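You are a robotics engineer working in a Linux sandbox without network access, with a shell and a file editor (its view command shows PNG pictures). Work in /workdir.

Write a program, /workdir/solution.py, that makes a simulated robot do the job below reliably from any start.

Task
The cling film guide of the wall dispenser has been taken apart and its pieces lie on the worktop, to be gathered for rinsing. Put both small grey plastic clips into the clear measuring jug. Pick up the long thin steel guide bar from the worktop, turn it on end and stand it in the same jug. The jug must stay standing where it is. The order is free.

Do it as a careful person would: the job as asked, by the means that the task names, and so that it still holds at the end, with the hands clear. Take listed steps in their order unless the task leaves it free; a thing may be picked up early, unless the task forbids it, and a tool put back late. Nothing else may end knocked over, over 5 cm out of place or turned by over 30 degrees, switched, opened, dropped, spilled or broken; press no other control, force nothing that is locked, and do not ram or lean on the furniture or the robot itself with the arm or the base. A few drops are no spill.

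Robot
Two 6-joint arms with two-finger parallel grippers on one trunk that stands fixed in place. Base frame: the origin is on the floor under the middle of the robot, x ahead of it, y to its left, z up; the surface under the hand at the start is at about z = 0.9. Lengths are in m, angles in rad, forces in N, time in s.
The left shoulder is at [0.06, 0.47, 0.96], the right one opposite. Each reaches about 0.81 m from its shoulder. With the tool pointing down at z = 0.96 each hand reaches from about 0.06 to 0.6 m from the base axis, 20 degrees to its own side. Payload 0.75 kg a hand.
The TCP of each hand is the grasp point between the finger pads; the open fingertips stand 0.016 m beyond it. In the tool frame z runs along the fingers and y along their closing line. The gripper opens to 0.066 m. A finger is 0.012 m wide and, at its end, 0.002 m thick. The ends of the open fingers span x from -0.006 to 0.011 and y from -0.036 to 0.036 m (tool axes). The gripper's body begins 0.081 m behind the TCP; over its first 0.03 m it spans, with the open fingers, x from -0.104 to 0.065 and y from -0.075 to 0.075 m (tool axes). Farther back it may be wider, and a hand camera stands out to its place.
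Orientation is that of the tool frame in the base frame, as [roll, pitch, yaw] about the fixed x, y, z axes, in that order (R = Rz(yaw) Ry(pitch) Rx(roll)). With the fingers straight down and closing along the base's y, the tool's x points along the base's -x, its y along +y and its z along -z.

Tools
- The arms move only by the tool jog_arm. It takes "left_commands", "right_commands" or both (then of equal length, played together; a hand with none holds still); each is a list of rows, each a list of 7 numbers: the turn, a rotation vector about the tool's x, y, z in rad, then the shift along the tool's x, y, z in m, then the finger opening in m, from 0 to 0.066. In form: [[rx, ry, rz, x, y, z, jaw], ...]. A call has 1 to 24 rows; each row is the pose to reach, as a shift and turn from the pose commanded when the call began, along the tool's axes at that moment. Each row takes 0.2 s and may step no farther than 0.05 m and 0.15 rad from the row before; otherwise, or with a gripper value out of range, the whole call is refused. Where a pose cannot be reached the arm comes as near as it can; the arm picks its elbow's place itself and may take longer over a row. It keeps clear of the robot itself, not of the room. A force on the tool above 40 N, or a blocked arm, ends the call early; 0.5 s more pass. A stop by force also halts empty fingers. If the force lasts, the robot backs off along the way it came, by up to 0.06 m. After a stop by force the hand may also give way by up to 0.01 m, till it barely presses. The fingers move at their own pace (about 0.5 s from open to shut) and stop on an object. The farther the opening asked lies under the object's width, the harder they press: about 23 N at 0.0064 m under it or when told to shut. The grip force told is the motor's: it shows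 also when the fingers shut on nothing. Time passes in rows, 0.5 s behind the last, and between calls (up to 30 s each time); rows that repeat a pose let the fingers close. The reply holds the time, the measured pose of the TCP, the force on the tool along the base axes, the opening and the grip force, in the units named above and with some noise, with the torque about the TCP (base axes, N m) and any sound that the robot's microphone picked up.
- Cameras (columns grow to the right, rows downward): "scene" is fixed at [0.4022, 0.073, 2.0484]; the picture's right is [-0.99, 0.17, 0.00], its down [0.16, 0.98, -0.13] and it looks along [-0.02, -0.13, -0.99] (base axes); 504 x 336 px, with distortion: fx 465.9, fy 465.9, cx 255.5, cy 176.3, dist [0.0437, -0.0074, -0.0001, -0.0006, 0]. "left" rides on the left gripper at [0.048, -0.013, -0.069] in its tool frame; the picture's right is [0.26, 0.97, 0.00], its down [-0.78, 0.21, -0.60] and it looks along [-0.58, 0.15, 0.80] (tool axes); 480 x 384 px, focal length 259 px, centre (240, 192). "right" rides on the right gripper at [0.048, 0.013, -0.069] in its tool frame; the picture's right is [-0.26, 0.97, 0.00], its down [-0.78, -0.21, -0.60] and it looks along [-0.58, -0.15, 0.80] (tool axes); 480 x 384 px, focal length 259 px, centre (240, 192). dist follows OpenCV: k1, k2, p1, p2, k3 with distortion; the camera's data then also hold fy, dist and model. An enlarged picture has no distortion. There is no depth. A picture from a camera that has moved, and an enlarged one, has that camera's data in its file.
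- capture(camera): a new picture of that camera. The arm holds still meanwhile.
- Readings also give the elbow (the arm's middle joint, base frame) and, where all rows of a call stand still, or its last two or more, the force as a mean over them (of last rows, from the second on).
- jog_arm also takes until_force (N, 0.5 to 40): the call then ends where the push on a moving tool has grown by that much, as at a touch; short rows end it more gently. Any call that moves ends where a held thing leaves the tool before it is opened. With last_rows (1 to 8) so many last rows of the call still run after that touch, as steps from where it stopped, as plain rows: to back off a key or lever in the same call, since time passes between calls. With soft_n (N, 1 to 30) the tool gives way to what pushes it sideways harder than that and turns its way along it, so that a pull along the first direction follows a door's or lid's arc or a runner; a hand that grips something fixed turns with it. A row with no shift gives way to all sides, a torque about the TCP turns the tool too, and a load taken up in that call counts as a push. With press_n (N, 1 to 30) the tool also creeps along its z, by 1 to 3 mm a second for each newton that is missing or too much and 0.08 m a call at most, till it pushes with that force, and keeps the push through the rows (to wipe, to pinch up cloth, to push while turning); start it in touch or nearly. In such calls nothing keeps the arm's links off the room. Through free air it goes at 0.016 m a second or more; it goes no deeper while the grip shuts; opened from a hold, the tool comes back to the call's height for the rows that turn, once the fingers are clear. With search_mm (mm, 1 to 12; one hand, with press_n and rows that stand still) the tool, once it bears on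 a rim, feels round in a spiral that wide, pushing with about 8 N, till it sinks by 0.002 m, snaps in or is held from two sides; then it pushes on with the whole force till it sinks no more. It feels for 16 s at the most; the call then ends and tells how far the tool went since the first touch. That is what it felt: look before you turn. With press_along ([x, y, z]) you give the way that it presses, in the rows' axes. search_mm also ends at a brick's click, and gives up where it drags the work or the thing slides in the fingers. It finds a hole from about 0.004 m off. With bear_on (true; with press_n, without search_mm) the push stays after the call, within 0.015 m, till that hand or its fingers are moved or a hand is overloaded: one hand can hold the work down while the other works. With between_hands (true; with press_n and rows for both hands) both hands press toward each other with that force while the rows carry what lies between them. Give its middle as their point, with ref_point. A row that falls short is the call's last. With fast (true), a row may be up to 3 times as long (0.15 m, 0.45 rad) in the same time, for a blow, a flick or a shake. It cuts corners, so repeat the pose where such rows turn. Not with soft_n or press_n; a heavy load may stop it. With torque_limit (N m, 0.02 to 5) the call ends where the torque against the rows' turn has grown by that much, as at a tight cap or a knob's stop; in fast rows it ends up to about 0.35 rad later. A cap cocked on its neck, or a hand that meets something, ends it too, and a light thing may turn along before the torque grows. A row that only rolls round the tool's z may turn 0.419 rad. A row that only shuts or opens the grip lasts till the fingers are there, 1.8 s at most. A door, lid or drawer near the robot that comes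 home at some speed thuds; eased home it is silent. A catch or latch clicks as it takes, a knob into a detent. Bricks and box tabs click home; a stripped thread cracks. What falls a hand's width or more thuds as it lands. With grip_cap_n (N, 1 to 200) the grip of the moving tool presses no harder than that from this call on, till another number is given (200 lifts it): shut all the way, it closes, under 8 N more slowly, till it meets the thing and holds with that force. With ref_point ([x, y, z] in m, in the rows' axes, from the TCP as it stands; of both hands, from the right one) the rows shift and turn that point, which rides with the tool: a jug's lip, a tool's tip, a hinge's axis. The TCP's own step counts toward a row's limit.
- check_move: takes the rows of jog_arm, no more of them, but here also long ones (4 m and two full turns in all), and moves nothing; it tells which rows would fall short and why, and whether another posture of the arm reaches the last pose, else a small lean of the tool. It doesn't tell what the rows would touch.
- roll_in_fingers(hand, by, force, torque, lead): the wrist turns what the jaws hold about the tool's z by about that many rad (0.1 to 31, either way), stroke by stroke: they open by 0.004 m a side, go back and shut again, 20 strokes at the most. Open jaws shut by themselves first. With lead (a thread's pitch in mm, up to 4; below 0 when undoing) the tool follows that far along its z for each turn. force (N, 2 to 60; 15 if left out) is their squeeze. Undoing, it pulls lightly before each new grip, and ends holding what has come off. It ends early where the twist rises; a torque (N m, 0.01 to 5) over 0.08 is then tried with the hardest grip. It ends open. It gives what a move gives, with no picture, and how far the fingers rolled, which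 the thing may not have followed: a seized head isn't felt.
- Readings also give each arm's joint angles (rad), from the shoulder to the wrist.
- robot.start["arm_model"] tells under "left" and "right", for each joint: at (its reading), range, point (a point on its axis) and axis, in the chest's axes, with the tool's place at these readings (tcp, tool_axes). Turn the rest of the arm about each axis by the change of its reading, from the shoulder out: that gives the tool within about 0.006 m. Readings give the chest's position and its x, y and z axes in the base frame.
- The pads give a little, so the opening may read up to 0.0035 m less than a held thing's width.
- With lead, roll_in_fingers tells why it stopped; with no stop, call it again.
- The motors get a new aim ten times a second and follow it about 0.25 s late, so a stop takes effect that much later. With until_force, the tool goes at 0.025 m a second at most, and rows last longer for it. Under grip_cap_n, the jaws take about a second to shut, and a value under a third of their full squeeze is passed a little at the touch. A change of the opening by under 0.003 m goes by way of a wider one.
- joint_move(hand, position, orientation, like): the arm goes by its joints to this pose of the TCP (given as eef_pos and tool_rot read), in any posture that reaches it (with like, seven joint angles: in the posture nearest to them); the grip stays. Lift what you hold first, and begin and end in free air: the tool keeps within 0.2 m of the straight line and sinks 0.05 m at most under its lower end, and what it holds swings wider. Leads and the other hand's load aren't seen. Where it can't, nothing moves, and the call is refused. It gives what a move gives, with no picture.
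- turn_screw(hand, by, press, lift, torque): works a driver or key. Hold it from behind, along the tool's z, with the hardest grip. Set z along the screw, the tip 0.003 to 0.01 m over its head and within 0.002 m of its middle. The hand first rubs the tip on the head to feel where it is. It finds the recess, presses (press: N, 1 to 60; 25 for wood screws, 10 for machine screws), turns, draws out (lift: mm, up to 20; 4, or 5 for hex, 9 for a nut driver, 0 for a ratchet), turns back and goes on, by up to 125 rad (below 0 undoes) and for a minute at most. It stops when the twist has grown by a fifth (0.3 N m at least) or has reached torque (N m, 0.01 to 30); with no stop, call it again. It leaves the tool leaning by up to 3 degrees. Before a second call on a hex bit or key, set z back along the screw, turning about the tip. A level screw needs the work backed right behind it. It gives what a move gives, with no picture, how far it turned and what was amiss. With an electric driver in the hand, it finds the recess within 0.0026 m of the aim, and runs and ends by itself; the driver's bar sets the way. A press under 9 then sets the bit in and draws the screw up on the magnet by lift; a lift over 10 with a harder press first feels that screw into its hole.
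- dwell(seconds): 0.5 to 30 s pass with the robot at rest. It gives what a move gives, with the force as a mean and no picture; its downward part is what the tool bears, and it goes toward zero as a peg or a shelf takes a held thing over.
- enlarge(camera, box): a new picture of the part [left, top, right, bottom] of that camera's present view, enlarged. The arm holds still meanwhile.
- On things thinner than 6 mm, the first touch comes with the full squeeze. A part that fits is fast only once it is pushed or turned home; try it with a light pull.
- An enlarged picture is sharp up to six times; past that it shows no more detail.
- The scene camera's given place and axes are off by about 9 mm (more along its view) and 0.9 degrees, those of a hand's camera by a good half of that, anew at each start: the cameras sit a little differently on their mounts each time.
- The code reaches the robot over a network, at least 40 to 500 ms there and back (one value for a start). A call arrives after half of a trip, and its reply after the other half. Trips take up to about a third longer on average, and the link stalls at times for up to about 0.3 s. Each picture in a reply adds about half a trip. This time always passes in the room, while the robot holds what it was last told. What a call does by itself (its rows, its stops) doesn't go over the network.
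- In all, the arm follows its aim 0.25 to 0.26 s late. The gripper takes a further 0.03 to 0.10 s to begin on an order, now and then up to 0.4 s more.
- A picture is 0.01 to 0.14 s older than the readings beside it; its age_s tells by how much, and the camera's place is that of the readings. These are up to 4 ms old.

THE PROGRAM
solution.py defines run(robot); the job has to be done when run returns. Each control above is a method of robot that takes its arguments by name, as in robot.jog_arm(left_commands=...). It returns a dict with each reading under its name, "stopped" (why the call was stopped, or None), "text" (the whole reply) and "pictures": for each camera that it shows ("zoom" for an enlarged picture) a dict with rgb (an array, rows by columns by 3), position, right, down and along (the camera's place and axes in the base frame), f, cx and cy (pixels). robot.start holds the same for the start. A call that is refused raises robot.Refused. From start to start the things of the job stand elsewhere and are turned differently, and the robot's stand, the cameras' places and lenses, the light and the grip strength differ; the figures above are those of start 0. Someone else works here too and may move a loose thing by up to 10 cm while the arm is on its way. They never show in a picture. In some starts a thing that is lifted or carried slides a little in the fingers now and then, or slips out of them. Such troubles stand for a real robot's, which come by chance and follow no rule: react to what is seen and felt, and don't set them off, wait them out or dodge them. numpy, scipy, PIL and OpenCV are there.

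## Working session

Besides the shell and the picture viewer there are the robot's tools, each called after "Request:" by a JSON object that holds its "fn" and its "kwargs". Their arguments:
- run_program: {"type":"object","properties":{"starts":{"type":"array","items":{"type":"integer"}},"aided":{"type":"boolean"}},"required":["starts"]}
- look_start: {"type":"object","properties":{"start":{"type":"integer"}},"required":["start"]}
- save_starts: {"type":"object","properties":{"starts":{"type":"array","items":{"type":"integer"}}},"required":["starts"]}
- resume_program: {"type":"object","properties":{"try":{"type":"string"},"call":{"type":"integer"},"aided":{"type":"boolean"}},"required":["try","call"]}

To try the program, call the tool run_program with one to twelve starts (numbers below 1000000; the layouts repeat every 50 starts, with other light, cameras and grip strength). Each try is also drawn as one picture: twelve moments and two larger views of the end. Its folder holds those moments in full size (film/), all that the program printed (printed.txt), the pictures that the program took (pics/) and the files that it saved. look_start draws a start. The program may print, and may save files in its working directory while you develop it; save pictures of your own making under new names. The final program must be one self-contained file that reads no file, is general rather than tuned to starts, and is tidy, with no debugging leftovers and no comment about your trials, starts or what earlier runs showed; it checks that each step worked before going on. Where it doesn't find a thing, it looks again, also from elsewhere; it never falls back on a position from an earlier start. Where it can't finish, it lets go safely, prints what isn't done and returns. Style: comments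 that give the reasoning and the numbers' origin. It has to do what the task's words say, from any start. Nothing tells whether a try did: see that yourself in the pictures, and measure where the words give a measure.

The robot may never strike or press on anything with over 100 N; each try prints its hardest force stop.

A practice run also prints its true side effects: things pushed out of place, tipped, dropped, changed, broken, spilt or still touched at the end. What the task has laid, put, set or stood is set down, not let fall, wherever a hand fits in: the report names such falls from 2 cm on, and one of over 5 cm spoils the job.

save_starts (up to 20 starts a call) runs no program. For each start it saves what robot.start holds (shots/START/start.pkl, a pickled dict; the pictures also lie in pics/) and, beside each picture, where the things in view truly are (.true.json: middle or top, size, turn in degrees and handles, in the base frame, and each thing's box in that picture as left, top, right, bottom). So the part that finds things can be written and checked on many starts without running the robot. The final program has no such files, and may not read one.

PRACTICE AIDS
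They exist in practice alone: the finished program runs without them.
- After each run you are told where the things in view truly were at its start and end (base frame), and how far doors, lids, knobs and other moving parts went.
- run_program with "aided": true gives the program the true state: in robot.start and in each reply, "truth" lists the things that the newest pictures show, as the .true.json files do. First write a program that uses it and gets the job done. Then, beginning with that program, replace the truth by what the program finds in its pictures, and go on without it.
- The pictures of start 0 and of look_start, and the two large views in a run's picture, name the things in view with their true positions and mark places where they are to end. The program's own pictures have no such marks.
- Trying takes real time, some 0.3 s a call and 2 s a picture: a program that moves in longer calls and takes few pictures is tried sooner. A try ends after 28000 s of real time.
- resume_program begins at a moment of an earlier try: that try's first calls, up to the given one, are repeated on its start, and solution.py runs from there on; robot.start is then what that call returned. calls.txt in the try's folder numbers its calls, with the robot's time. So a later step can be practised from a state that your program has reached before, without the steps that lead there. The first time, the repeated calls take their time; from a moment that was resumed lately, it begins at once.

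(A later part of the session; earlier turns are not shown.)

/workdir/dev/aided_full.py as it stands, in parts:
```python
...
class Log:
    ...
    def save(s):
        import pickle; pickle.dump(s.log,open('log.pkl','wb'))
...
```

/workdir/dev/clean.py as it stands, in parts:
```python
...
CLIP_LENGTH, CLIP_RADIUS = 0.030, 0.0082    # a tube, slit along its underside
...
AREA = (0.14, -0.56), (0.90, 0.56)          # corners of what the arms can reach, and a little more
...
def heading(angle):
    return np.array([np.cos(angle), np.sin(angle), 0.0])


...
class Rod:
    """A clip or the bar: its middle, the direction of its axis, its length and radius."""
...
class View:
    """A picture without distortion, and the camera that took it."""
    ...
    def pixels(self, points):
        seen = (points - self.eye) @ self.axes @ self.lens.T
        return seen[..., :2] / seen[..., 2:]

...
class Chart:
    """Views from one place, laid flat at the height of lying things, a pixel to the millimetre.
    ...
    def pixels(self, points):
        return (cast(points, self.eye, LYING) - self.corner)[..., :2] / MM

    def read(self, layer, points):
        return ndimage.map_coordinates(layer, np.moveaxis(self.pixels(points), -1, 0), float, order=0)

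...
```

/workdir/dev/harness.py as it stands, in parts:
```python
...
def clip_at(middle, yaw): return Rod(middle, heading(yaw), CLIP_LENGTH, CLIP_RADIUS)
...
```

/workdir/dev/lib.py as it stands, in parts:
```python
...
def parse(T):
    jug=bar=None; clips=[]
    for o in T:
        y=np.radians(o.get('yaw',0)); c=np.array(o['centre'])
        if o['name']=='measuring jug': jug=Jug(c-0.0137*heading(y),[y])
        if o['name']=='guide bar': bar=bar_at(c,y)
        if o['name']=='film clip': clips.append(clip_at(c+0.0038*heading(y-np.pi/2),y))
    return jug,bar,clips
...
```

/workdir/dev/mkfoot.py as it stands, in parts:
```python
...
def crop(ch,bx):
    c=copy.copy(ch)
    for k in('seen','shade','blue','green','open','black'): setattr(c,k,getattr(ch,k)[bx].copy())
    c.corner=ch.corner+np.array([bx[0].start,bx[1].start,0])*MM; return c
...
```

```bash
cd /workdir; cat dev/endview.py; cat src/50_job.py
```

```text
# crops round the jug from the final survey's enlarged pictures of each try of a run
exec(open('dev/lib.py').read().replace("def parse(T)","def clip_at(m,y): return Rod(m,heading(y),CLIP_LENGTH,CLIP_RADIUS)\ndef parse(T)"))
from PIL import Image, ImageDraw
tiles=[]
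for d in sorted(glob.glob(f'runs/{sys.argv[1]}_start*')):
    fs=sorted(glob.glob(d+'/pics/*_zoom.png')); pics=[]
    for f in fs[::-1]:
        p=json.load(open(f[:-3]+'json')); p['rgb']=np.array(Image.open(f).convert('RGB')); pics.append(p)
        if p['f']<700: break
    pics=pics[::-1]; V=[View(p) for p in pics]; jug=Chart(V,*AREA).jug()
    at=[v.pixels(jug.foot) for v in V[1:]]; k=int(np.argmax([min(a[0],504-a[0],a[1],336-a[1]) for a in at])); a=at[k]
    im=Image.fromarray(pics[k+1]['rgb']).crop((a[0]-85,a[1]-85,a[0]+85,a[1]+85)).resize((280,280),Image.BICUBIC)
    ImageDraw.Draw(im).text((4,4),d.split('start')[1],fill=(255,0,0)); tiles.append(im)
m=Image.new('RGB',(280*5,280*((len(tiles)+4)//5)))
for i,t in enumerate(tiles): m.paste(t,(i%5*280,i//5*280))
m.save('dev/m.png')


# ---------------------------------------------------------------- the job

class Job:
    """Looks, picks the next step, does it, and looks again."""

    ROUNDS = 20                             # three steps are needed; the rest is for setbacks
    TRIES = 6                               # for a thing at one place

    def __init__(self, robot):
        self.robot, self.overhead, self.room = robot, Overhead(robot), Room()
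        self.arms = [Arm(robot, "left"), Arm(robot, "right")]
        self.clips, self.bar = [], None     # what lies on the worktop
        self.jug_in_view = False            # of the scene camera
        self.jug_places = []                # where that camera saw it, survey by survey
        self.in_jug = 0                     # clips seen in the jug
        self.dropped_in = 0                 # clips let go there
        self.before_bar = None              # the last chart in which the bar still lay
        self.bar_lifted = False
        self.foot_missed = False            # the held bar's foot has once not been found
        self.bar_in_jug = False             # seen standing there
        self.tried = []                     # (place, arm, grasp) of every failed try, and this one
        self.searches = 0
        self.disputed = None                # a clip, and how far from its place a hand saw it
        self.aligned = False                # the scene camera has been checked against a hand

    def work(self):
        for _ in range(self.ROUNDS):
            try:
                self.survey()
                if not self.step():
                    return
            except (Setback, self.robot.Refused) as trouble:
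                print("setback:", trouble)
                self.recover()
        self.survey()

    def undone(self):
        """What is left of the job, by the newest survey."""
        left = [] if self.room.jug else ["the jug was not found"]
        if self.jug_places and np.linalg.norm(self.jug_places[-1] - self.jug_places[0]) > 0.05:
            left.append("the jug is no longer where it stood")      # 0.05 m is the task's limit
        if self.in_jug < 2:
            left.append("%d of the 2 clips seen in the jug" % self.in_jug)
        return left + ([] if self.bar_in_jug else ["the bar is not seen standing in the jug"])

    # ---- looking

    def survey(self):
        """Find everything anew, with both hands empty and out of the way."""
        for arm in self.arms:
            self.unload(arm)
            self.go_home(arm)
        room, chart = self.room, self.overhead.chart()
        if self.disputed is not None:
            chart = self.settle_dispute(chart)
        room.eye, room.clutter, room.jug = chart.eye, chart.clutter(), chart.jug()
        self.clips, self.bar, self.bar_in_jug = chart.clips(), chart.bar(), False
        self.jug_in_view = room.jug is not None
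        if self.jug_in_view:
            self.jug_places.append(room.jug.foot - self.overhead.shift)
        else:
            self.search(lambda: room.jug is not None)
        if room.jug is not None:
            # From above, the standing bar passes for a lying one, but for its ends and its place.
            lies = self.bar and sum(chart.bar_ends(self.bar)) == 2 and self.bar.gap(room.jug.foot) > JUG_FOOT / 2
            if lies:
                room.front = min(room.front, self.bar.middle[0])
            if lies or not self.bar_lifted:
                room.standing = None
            else:
                seen = chart.leaning_bar(room.jug, self.before_bar)
                self.bar_in_jug, room.standing = seen is not None, seen or room.standing
            if room.standing is None:
                self.before_bar, self.in_jug = chart, chart.clips_in(room.jug)
            else:                           # the bar may hide a clip, or make one look like two
                self.bar, self.in_jug = None, max(self.in_jug, min(chart.clips_in(room.jug), self.dropped_in))
        self.take_stock()

    def align(self, seen, known, close):
        """Correct the scene camera by a clip that a hand sees, from afar or from `close` by.

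        Its 0.009 m and 0.9 degrees put everything some 0.02 m off, which is all the room that the
        fingers have in the jug.  Three quarters of a difference are put down to it, the rest to
        the arm.  A larger one may as well mean that the clip was moved: a new survey will tell.
        """
        off = level(seen.middle - known.middle)
        if self.aligned or known is self.bar or self.room.standing is not None:
            return
        if np.linalg.norm(off) > (0.022 if close else 0.04):
            self.disputed = known, off
            self.tried.pop()                # the grasp is not at fault
            raise Setback("the hand and the scene camera disagree about a clip's place")
        if close:
            self.overhead.shift += 0.75 * off
            self.room.jug.foot += 0.75 * off
            self.aligned = True

    def settle_dispute(self, chart):
        """If the clip still lies where it did, the difference was the camera's error."""
        (known, off), self.disputed = self.disputed, None
        if all(np.linalg.norm(clip.middle - known.middle) > 0.008 for clip in chart.clips()):
            return chart
        self.overhead.shift += 0.75 * off
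        return self.overhead.chart()

    def take_stock(self):
        """Note what lies on the worktop; a clip within the jug's foot is in the jug."""
        room = self.room
        if room.jug is not None:
            self.clips = [clip for clip in self.clips
                          if np.linalg.norm(level(clip.middle - room.jug.foot)) > JUG_FOOT]
        room.lying = self.clips + ([self.bar] if self.bar else [])

    def search(self, found):
        """Look over the worktop with the hands' cameras, until `found` says that it is enough."""
        self.searches += 1
        for arm in self.arms:
            for ahead, lean in ((0.2, 0), (0.36, 10), (0.46, 28)):
                if found():
                    break
                place = np.array([ahead, 0.45 * arm.shoulder[1], RIM + 0.11])
                goal = arm.solve((place, frame(turn(1, -lean * DEG) @ -UP, -heading(0))))
                if goal is None:
                    continue
                arm.swing(route(arm, goal, self.room))
                chart = arm.chart(*AREA)
                self.room.jug = self.room.jug or chart.jug()
                self.bar = self.bar or (None if self.room.standing else chart.bar())
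                # From this far off, the hand's camera errs by up to 0.04 m.
                self.clips += [clip for clip in chart.clips() if all(
                    np.linalg.norm(clip.middle - known.middle) > 0.04 for known in self.clips)]
                self.take_stock()
            self.go_home(arm)

    def sight(self, arm, thing, within):
        """The thing as the hand's camera now sees it; it must be about where it was."""
        near = thing.middle + thing.axis * arm.grasp.offset
        chart = arm.chart(near - 0.14, near + 0.14)
        if thing.length == BAR_LENGTH:
            seen = chart.bar_near(thing, near)
        else:
            seen = self.which_clip(chart.clips(), thing)
        if seen is None or np.linalg.norm(seen.middle + thing.axis * arm.grasp.offset - near) > within:
            raise Setback("the %s hand does not find the thing where it lay" % arm.name)
        # On end, a clip has no direction; seen far aslant, its outline tells it only to 20 degrees.
        if thing.length == CLIP_LENGTH and (max(seen.axis[2], thing.axis[2]) > 0.5
                                            or chart.slant(seen.middle) > 50 * DEG):
            return Rod(seen.middle, thing.axis, seen.length, seen.radius)
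        if abs(seen.axis @ thing.axis) < np.cos(30 * DEG):
            raise Setback("the thing under the %s hand has been turned" % arm.name)
        return Rod(seen.middle, seen.axis * np.sign(seen.axis @ thing.axis), seen.length, seen.radius)

    def which_clip(self, seen, clip):
        """The nearest of the seen clips; of two that lie close together, the one whose neighbour fits."""
        others = [other for other in self.clips if other is not clip] if clip in self.clips else []

        def misfit(candidate):
            off = candidate.middle - clip.middle
            misses = [[np.linalg.norm(other.middle + off - each.middle) for each in seen] for other in others]
            return np.linalg.norm(off) + 2 * sum(min(0.025, *miss) for miss in misses)

        return min(seen, key=misfit, default=None)

    def jug_moved(self, also=()):
        """Look at the jug again, and note its new place if it has one.  Also returns the chart."""
        jug = self.room.jug
        ring = jug.foot + circle(JUG_RING, 0.0)
        chart = self.overhead.chart(np.vstack([ring, *also]))
        seen = chart.jug()
        if seen is None:
            if self.jug_in_view and chart.read(chart.open, ring).mean() > 0.6:  # else it is hidden
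                raise Setback("the jug is no longer where it stood")
            return False, chart
        if np.linalg.norm(seen.foot - jug.foot) < 0.006:
            return False, chart
        self.room.jug = seen
        return True, chart

    # ---- choosing

    def step(self):
        """Do the next thing; False if there is nothing more that can be done."""
        if self.room.jug is None:
            return False
        if min(self.in_jug, self.dropped_in) < 2:
            if self.in_jug < 2 and not self.wanted_clips() and self.searches < 2:
                self.search(self.wanted_clips)
            if self.fetch_clip():
                return True
        if self.room.standing is None:
            if self.bar is None:
                self.search(lambda: self.bar is not None)
            return self.bar is not None and len(self.tries(self.bar)) < self.TRIES and self.fetch_bar()
        return False

    def tries(self, thing):
        return [(arm, grasp) for place, arm, grasp in self.tried if np.linalg.norm(place - thing.middle) < 0.015]

    def reluctance(self, thing, arm, grasp):
        """Extra cost for what has been tried on a thing at this place before: try another way."""
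        return sum(1 + (a is arm) * (3 + 2 * (abs(np.sin(g.yaw - grasp.yaw)) < 0.5)) for a, g in self.tries(thing))

    def wanted_clips(self):
        """The clips worth a try, the surest first; one that has failed twice may be no clip at all."""
        hopeful = [clip for clip in self.clips if len(self.tries(clip)) < self.TRIES]
        return sorted(hopeful, key=lambda clip: len(self.tries(clip)) // 2)

    def fetch_clip(self):
        """Bring a clip to the jug, or to the other arm if that gets much lower into the jug."""
        def ways(clip):
            for arm, cost in releases.items():
                for grasp in clip_grasps(arm, clip, self.room):
                    yield grasp.cost + cost - min(releases.values()), arm, grasp

        plans = {arm: clip_release(arm, self.room) for arm in self.arms}
        releases = {arm: cost_of(plan) for arm, plan in plans.items() if plan}
        clips, lacking = self.wanted_clips(), 2 - min(self.in_jug, self.dropped_in)
        return any(self.fetch(some, clip_grasps, ways, self.put_in_jug, 4)
                   for some in (clips[:lacking], clips[lacking:]) if releases)

    def fetch_bar(self):
        """Stand the bar in the jug; if no grasp does that well, first lay it where one does."""
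        def ways(bar):
            for arm in self.arms:
                for grasp in bar_grasps(arm, bar, self.room)[:12]:
                    pose = grasp.pose(bar)
                    plan = bar_stand(arm, upright(bar.in_tool(pose)), self.room, arm.solve(pose))
                    if plan:
                        yield grasp.cost + plan[0], arm, grasp

        return self.fetch([self.bar], bar_grasps, ways, self.stand_in_jug, 9)

    def fetch(self, things, grasps_of, ways, finish, detour):
        """Take one of the things and `finish` with it, or lay it down nearer to the jug's arm.

        `ways` lists the cost, arm and grasp of each way straight to the jug; `detour` is the cost
        of handling a thing twice.  Returns False if there is no way at all.
        """
        def onward(laid):
            return min(map(cost_of, ways(laid)), default=np.inf)

        room, best = self.room, (np.inf, None)
        for thing in things:
            for cost, arm, grasp in ways(thing):
                best = min(best, (cost + self.reluctance(thing, arm, grasp), thing, arm, grasp, None), key=cost_of)
        toward = min((arm.shoulder for arm in self.arms), key=lambda place: np.linalg.norm(place - room.jug.foot))
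        for thing, arm in product(things, self.arms):
            # Seeking a place takes long, so only grasps that may still pay are given one.
            grasps = [grasp for grasp in grasps_of(arm, thing, room) if grasp.cost + detour + 0.5 < best[0]]
            cost, grasp, place = relay(arm, grasps, thing, room, toward, onward)
            if place is not None:
                cost += detour + self.reluctance(thing, arm, grasp)
                best = min(best, (cost, thing, arm, grasp, place), key=cost_of)
        if best[0] == np.inf:
            return False
        _, thing, arm, grasp, place = best
        self.take(arm, grasp, thing)
        if place is None:
            finish(arm)
        else:
            self.lay_down(arm, place)
        self.tried.pop()
        return True

    # ---- handling

    def take(self, arm, grasp, thing):
        """Pick a thing up.  It is looked at from afar, from close by and with the fingers down,
        since it may be moved at any time, and the arm's own errors change on the way."""
        self.tried.append((thing.middle, arm, grasp))
        arm.grasp, arm.jaw, known = grasp, JAW_OPEN, thing  # wide open, the fingers hide least
        arm.swing(route(arm, arm.solve(grasp.way_in(thing)[0]), self.room))
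        # Once aligned, the cameras differ by under 0.05 m: what lies farther off has been moved.
        thing = self.sight(arm, thing, 0.05 if self.aligned and len(self.tries(known)) < 2 else 0.085)
        self.align(thing, known, False)
        arm.jaw = grasp.jaw
        for _ in range(4):
            way = grasp.way_in(thing)
            if arm.solve_all(way, 0.004) is None:
                raise Setback("the thing lies just out of the %s arm's reach" % arm.name)
            arm.settle(way[1])
            thing = self.sight(arm, thing, 0.03)
            self.align(thing, known, True)
            if not self.lined_up(arm, thing, 0.5):
                continue
            arm.touch_down(grasp.pose(thing)[0][2] - 0.015)
            thing = self.sight(arm, thing, 0.03)
            if self.lined_up(arm, thing, 0.7):
                break
            arm.line(shifted(arm.pose, 0.02 * UP))
        else:
            raise Setback("the %s hand could not line up with the thing" % arm.name)
        if thing.length == BAR_LENGTH:
            self.check_bar_ends(known)
        arm.line(shifted(arm.pose, 0.0015 * UP))            # the tips are not to scrape
        arm.grip(0.0)
        if arm.width < 0.005:
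            raise Setback("the %s hand closed on nothing" % arm.name)
        arm.load, arm.source = thing.in_tool(grasp.pose(thing)), thing
        self.room.lying.remove(known)
        self.room.front = min(self.room.front, thing.middle[0])
        self.bar_lifted |= known is self.bar
        arm.settle(grasp.way_in(thing)[0], 0.01, 0.5)

    @staticmethod
    def lined_up(arm, thing, part):
        """Whether the thing is between the pads, using at most this part of the room that it has."""
        goal, (place, axes) = arm.grasp.pose(thing), arm.pose
        off = level(goal[0] - place) @ axes
        wide, long = 2 * thing.radius, min(thing.length, 0.07)
        if abs(np.sin(arm.grasp.yaw)) > 0.5:
            wide, long = long, wide
        askew = (8 if thing.length == BAR_LENGTH else 12) * DEG
        return (abs(off[1]) < part * (arm.jaw - wide) / 2 and np.hypot(off[0], off[2]) < part * long / 2
                and np.linalg.norm(turn_between(axes, goal[1])) < askew)

    def check_bar_ends(self, bar):
        """The hand's camera can't tell if the bar was pushed along its own line; the scene camera can."""
        if not all(self.overhead.chart(np.array(bar.ends())).bar_ends(bar)) and len(self.tries(bar)) < 2:
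            raise Setback("the bar has been moved")

    def lay_down(self, arm, place):
        """Lower the load until it bears on the worktop, and only then let go."""
        way = arm.grasp.way_in(place)
        arm.swing(route(arm, arm.solve(way[0], 0.0), self.room), 0.8)
        arm.settle(shifted(way[2], 0.018 * UP), 0.004, 0.6)
        if not arm.touch_down(way[2][0][2] - 0.02):
            raise Setback("the %s hand did not feel the worktop" % arm.name)
        arm.load = None
        arm.grip(arm.grasp.jaw)
        arm.settle(way[0], 0.01, 0.6)

    def put_in_jug(self, arm):
        """Let the clip go in the jug's mouth, as low as the fingers get."""
        self.jug_moved()
        for _ in range(3):
            plan = clip_release(arm, self.room)
            if plan is None:
                break
            _, over, release = plan
            arm.swing(route(arm, arm.solve(over), self.room))
            arm.settle(over, 0.004)
            if self.jug_moved()[0]:
                continue
            arm.settle(release, 0.003, 0.4)
            if self.jug_moved()[0]:
                arm.line(over, 0.6)
                continue
            arm.load = None
            arm.grip(arm.width + 0.012)
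            self.dropped_in += 1
            arm.settle(over, 0.008, 0.6)
            return
        raise Setback("the %s hand can't bring the clip to the jug" % arm.name)

    def stand_in_jug(self, arm):
        """Turn the bar on end over the jug, lower it until it bears on the floor, and let go."""
        room, arm.load = self.room, upright(arm.load)
        self.jug_moved()
        for _ in range(3):
            plan = bar_stand(arm, arm.load, room, arm.joints)
            if plan is None:
                break
            _, stance = plan
            way = self.aim_bar(arm, stance)
            if way is None:
                continue
            arm.settle(way[0], 0.004, 0.6)
            if self.jug_moved()[0]:
                continue
            arm.line(way[1], 0.6)
            arm.settle(way[2], 0.004, 0.5)
            arm.settle(shifted(way[3], 0.025 * UP), 0.004, 0.4)
            # The bar's foot may be some 0.02 m higher than reckoned, or come to rest on a clip.
            if not arm.touch_down(way[3][0][2] - 0.035):
                raise Setback("the bar did not meet the jug's floor")
            room.standing, arm.load = bar_in(room.jug, stance[0]), None
            arm.grip(0.018)                 # it first slides to its rest between the fingers
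            arm.grip(0.045)
            arm.line(backed_off(arm, arm.pose), 0.3)
            return
        raise Setback("the %s hand can't bring the bar to the jug" % arm.name)

    def aim_bar(self, arm, stance):
        """Show the bar's foot to the scene camera; returns the way down, or None if the jug moved.

        A few degrees of error in the wrist, or a slip in the fingers, put the foot centimetres
        off.  So it is looked at, with the same camera that saw the jug, and the bar in the hand is
        from then on reckoned as it was seen.  If the foot is not found, the bar is laid down and
        taken afresh; the second time it goes in by the arm's readings alone.
        """
        room, failed, seen = self.room, [], False
        for _ in range(4):
            pose = showing_pose(arm, bar_way(room.jug, arm.load, *stance)[0], room, self.before_bar, failed)
            if arm.solve(pose) is None:
                return None
            if np.linalg.norm(turn_between(arm.pose[1], pose[1])) > 20 * DEG:
                arm.swing(route(arm, arm.solve(pose), room), 0.8)
            arm.settle(pose, 0.006, 0.6)
            bar = arm.load.carried(arm.pose)
            moved, chart = self.jug_moved([bar.ends()[0] + circle(0.08, 0.0)])
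            if moved:
                return None
            foot = chart.held_foot(bar, room.jug, self.before_bar)
            if foot is None:
                failed.append(pose)
                continue
            # Two thirds of the error are put down to a turn about the grip, one to a shift.
            off, seen = foot - bar.ends()[0], True
            axis = unit(placed(PAD, arm.pose) + off / 3 - foot)
            arm.load = Rod(foot + axis * BAR_LENGTH / 2, axis, BAR_LENGTH, BAR_RADIUS).in_tool(arm.pose)
            if np.linalg.norm(off) < 0.012:
                break
        if not seen and not self.foot_missed:
            self.foot_missed = True
            raise Setback("the bar's foot is not where it should be")
        way = bar_way(room.jug, arm.load, *stance)
        return None if arm.solve_all(way, 0.004) is None else way

    def go_home(self, arm):
        if not arm.at_home:
            arm.swing(route(arm, arm.home, self.room))
        if arm.load is None and arm.jaw != JAW_OPEN:
            arm.grip(JAW_OPEN)

    def recover(self):
        """After a setback: lay down what a hand holds, back out and take the arms out of the way."""
        for arm in self.arms:
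            for move in (self.back_out, self.unload, self.go_home):
                try:
                    move(arm)
                except (Setback, self.robot.Refused) as trouble:
                    print("setback:", trouble)

    def back_out(self, arm):
        """Draw an empty hand back from whatever it is near; lift a load over the jug and the clutter."""
        if arm.at_home:
            return
        if arm.load is None:
            if arm.jaw < 0.025:
                arm.grip(0.03)
            if arm.pose[0][2] < CLUTTER or self.room.gap(placed(hand_points(arm.jaw), arm.pose)) < 0.03 \
                    or arm.grasp and arm.grasp.offset:
                arm.line(backed_off(arm, arm.pose), 0.4)
            return
        points = arm.load.carried(arm.pose).points()
        over_jug = np.linalg.norm((points - self.room.jug.foot)[:, :2], axis=1).min() < JUG_RIM
        rise = (RIM + 0.04 if over_jug else CLUTTER + 0.02) - points[:, 2].min()
        if rise > 0:
            arm.line(shifted(arm.pose, rise * UP), 0.5)

    def unload(self, arm):
        """Lay down what the hand holds: between the arms, where both get at it, or else where it lay."""
        if arm.load is not None:
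            places = free_places(arm.load, self.room, self.room.front, UP * TOP)
            self.lay_down(arm, next(reachable(arm, arm.grasp, arm.load, self.room, places), arm.source))


def run(robot):
    job = Job(robot)
    try:
        job.work()
    except (Setback, robot.Refused) as trouble:
        print("setback:", trouble)
        job.recover()
    left = job.undone()
    print("not done: " + "; ".join(left) if left else "done: both clips and the bar are in the jug")
```

```bash
cd /workdir; cat > dev/jugseq.py <<'EOF'
# crops round the jug of every enlarged picture of one try
exec(open('dev/lib.py').read().replace("def parse(T)","def clip_at(m,y): return Rod(m,heading(y),CLIP_LENGTH,CLIP_RADIUS)\ndef parse(T)"))
from PIL import Image, ImageDraw
d=glob.glob(f'runs/{sys.argv[1]}')[0]
def load(f):
    p=json.load(open(f[:-3]+'json')); p['rgb']=np.array(Image.open(f).convert('RGB')); return p
fs=sorted(glob.glob(d+'/pics/*_zoom.png'))
pics=[load(f) for f in fs]
V=[View(p) for p in pics]
jug=Chart(V[:9],*AREA).jug(); print(jug.foot)
tiles=[]
for f,p,v in zip(fs,pics,V):
    if p['f']<700: continue
    a=v.pixels(jug.foot)
    if min(a[0],504-a[0],a[1],336-a[1])<30: continue
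    r=60*p['f']/1400
    im=Image.fromarray(p['rgb']).crop((a[0]-r,a[1]-r,a[0]+r,a[1]+r)).resize((240,240),Image.BICUBIC)
    ImageDraw.Draw(im).text((4,4),f.split('/')[-1][:3],fill=(255,0,0)); tiles.append(im)
m=Image.new('RGB',(240*6,240*((len(tiles)+5)//6)))
for i,t in enumerate(tiles): m.paste(t,(i%6*240,i//6*240))
m.save('dev/m.png')
EOF
python dev/jugseq.py 029_start1015; ls runs/029_start1015/film
```

```text
[ 0.55613273 -0.11473015  0.9       ]
00_0s.png
01_22s.png
02_40s.png
03_62s.png
04_83s.png
05_101s.png
06_116s.png
07_136s.png
08_162s.png
09_194s.png
10_231s.png
11_272s.png
```

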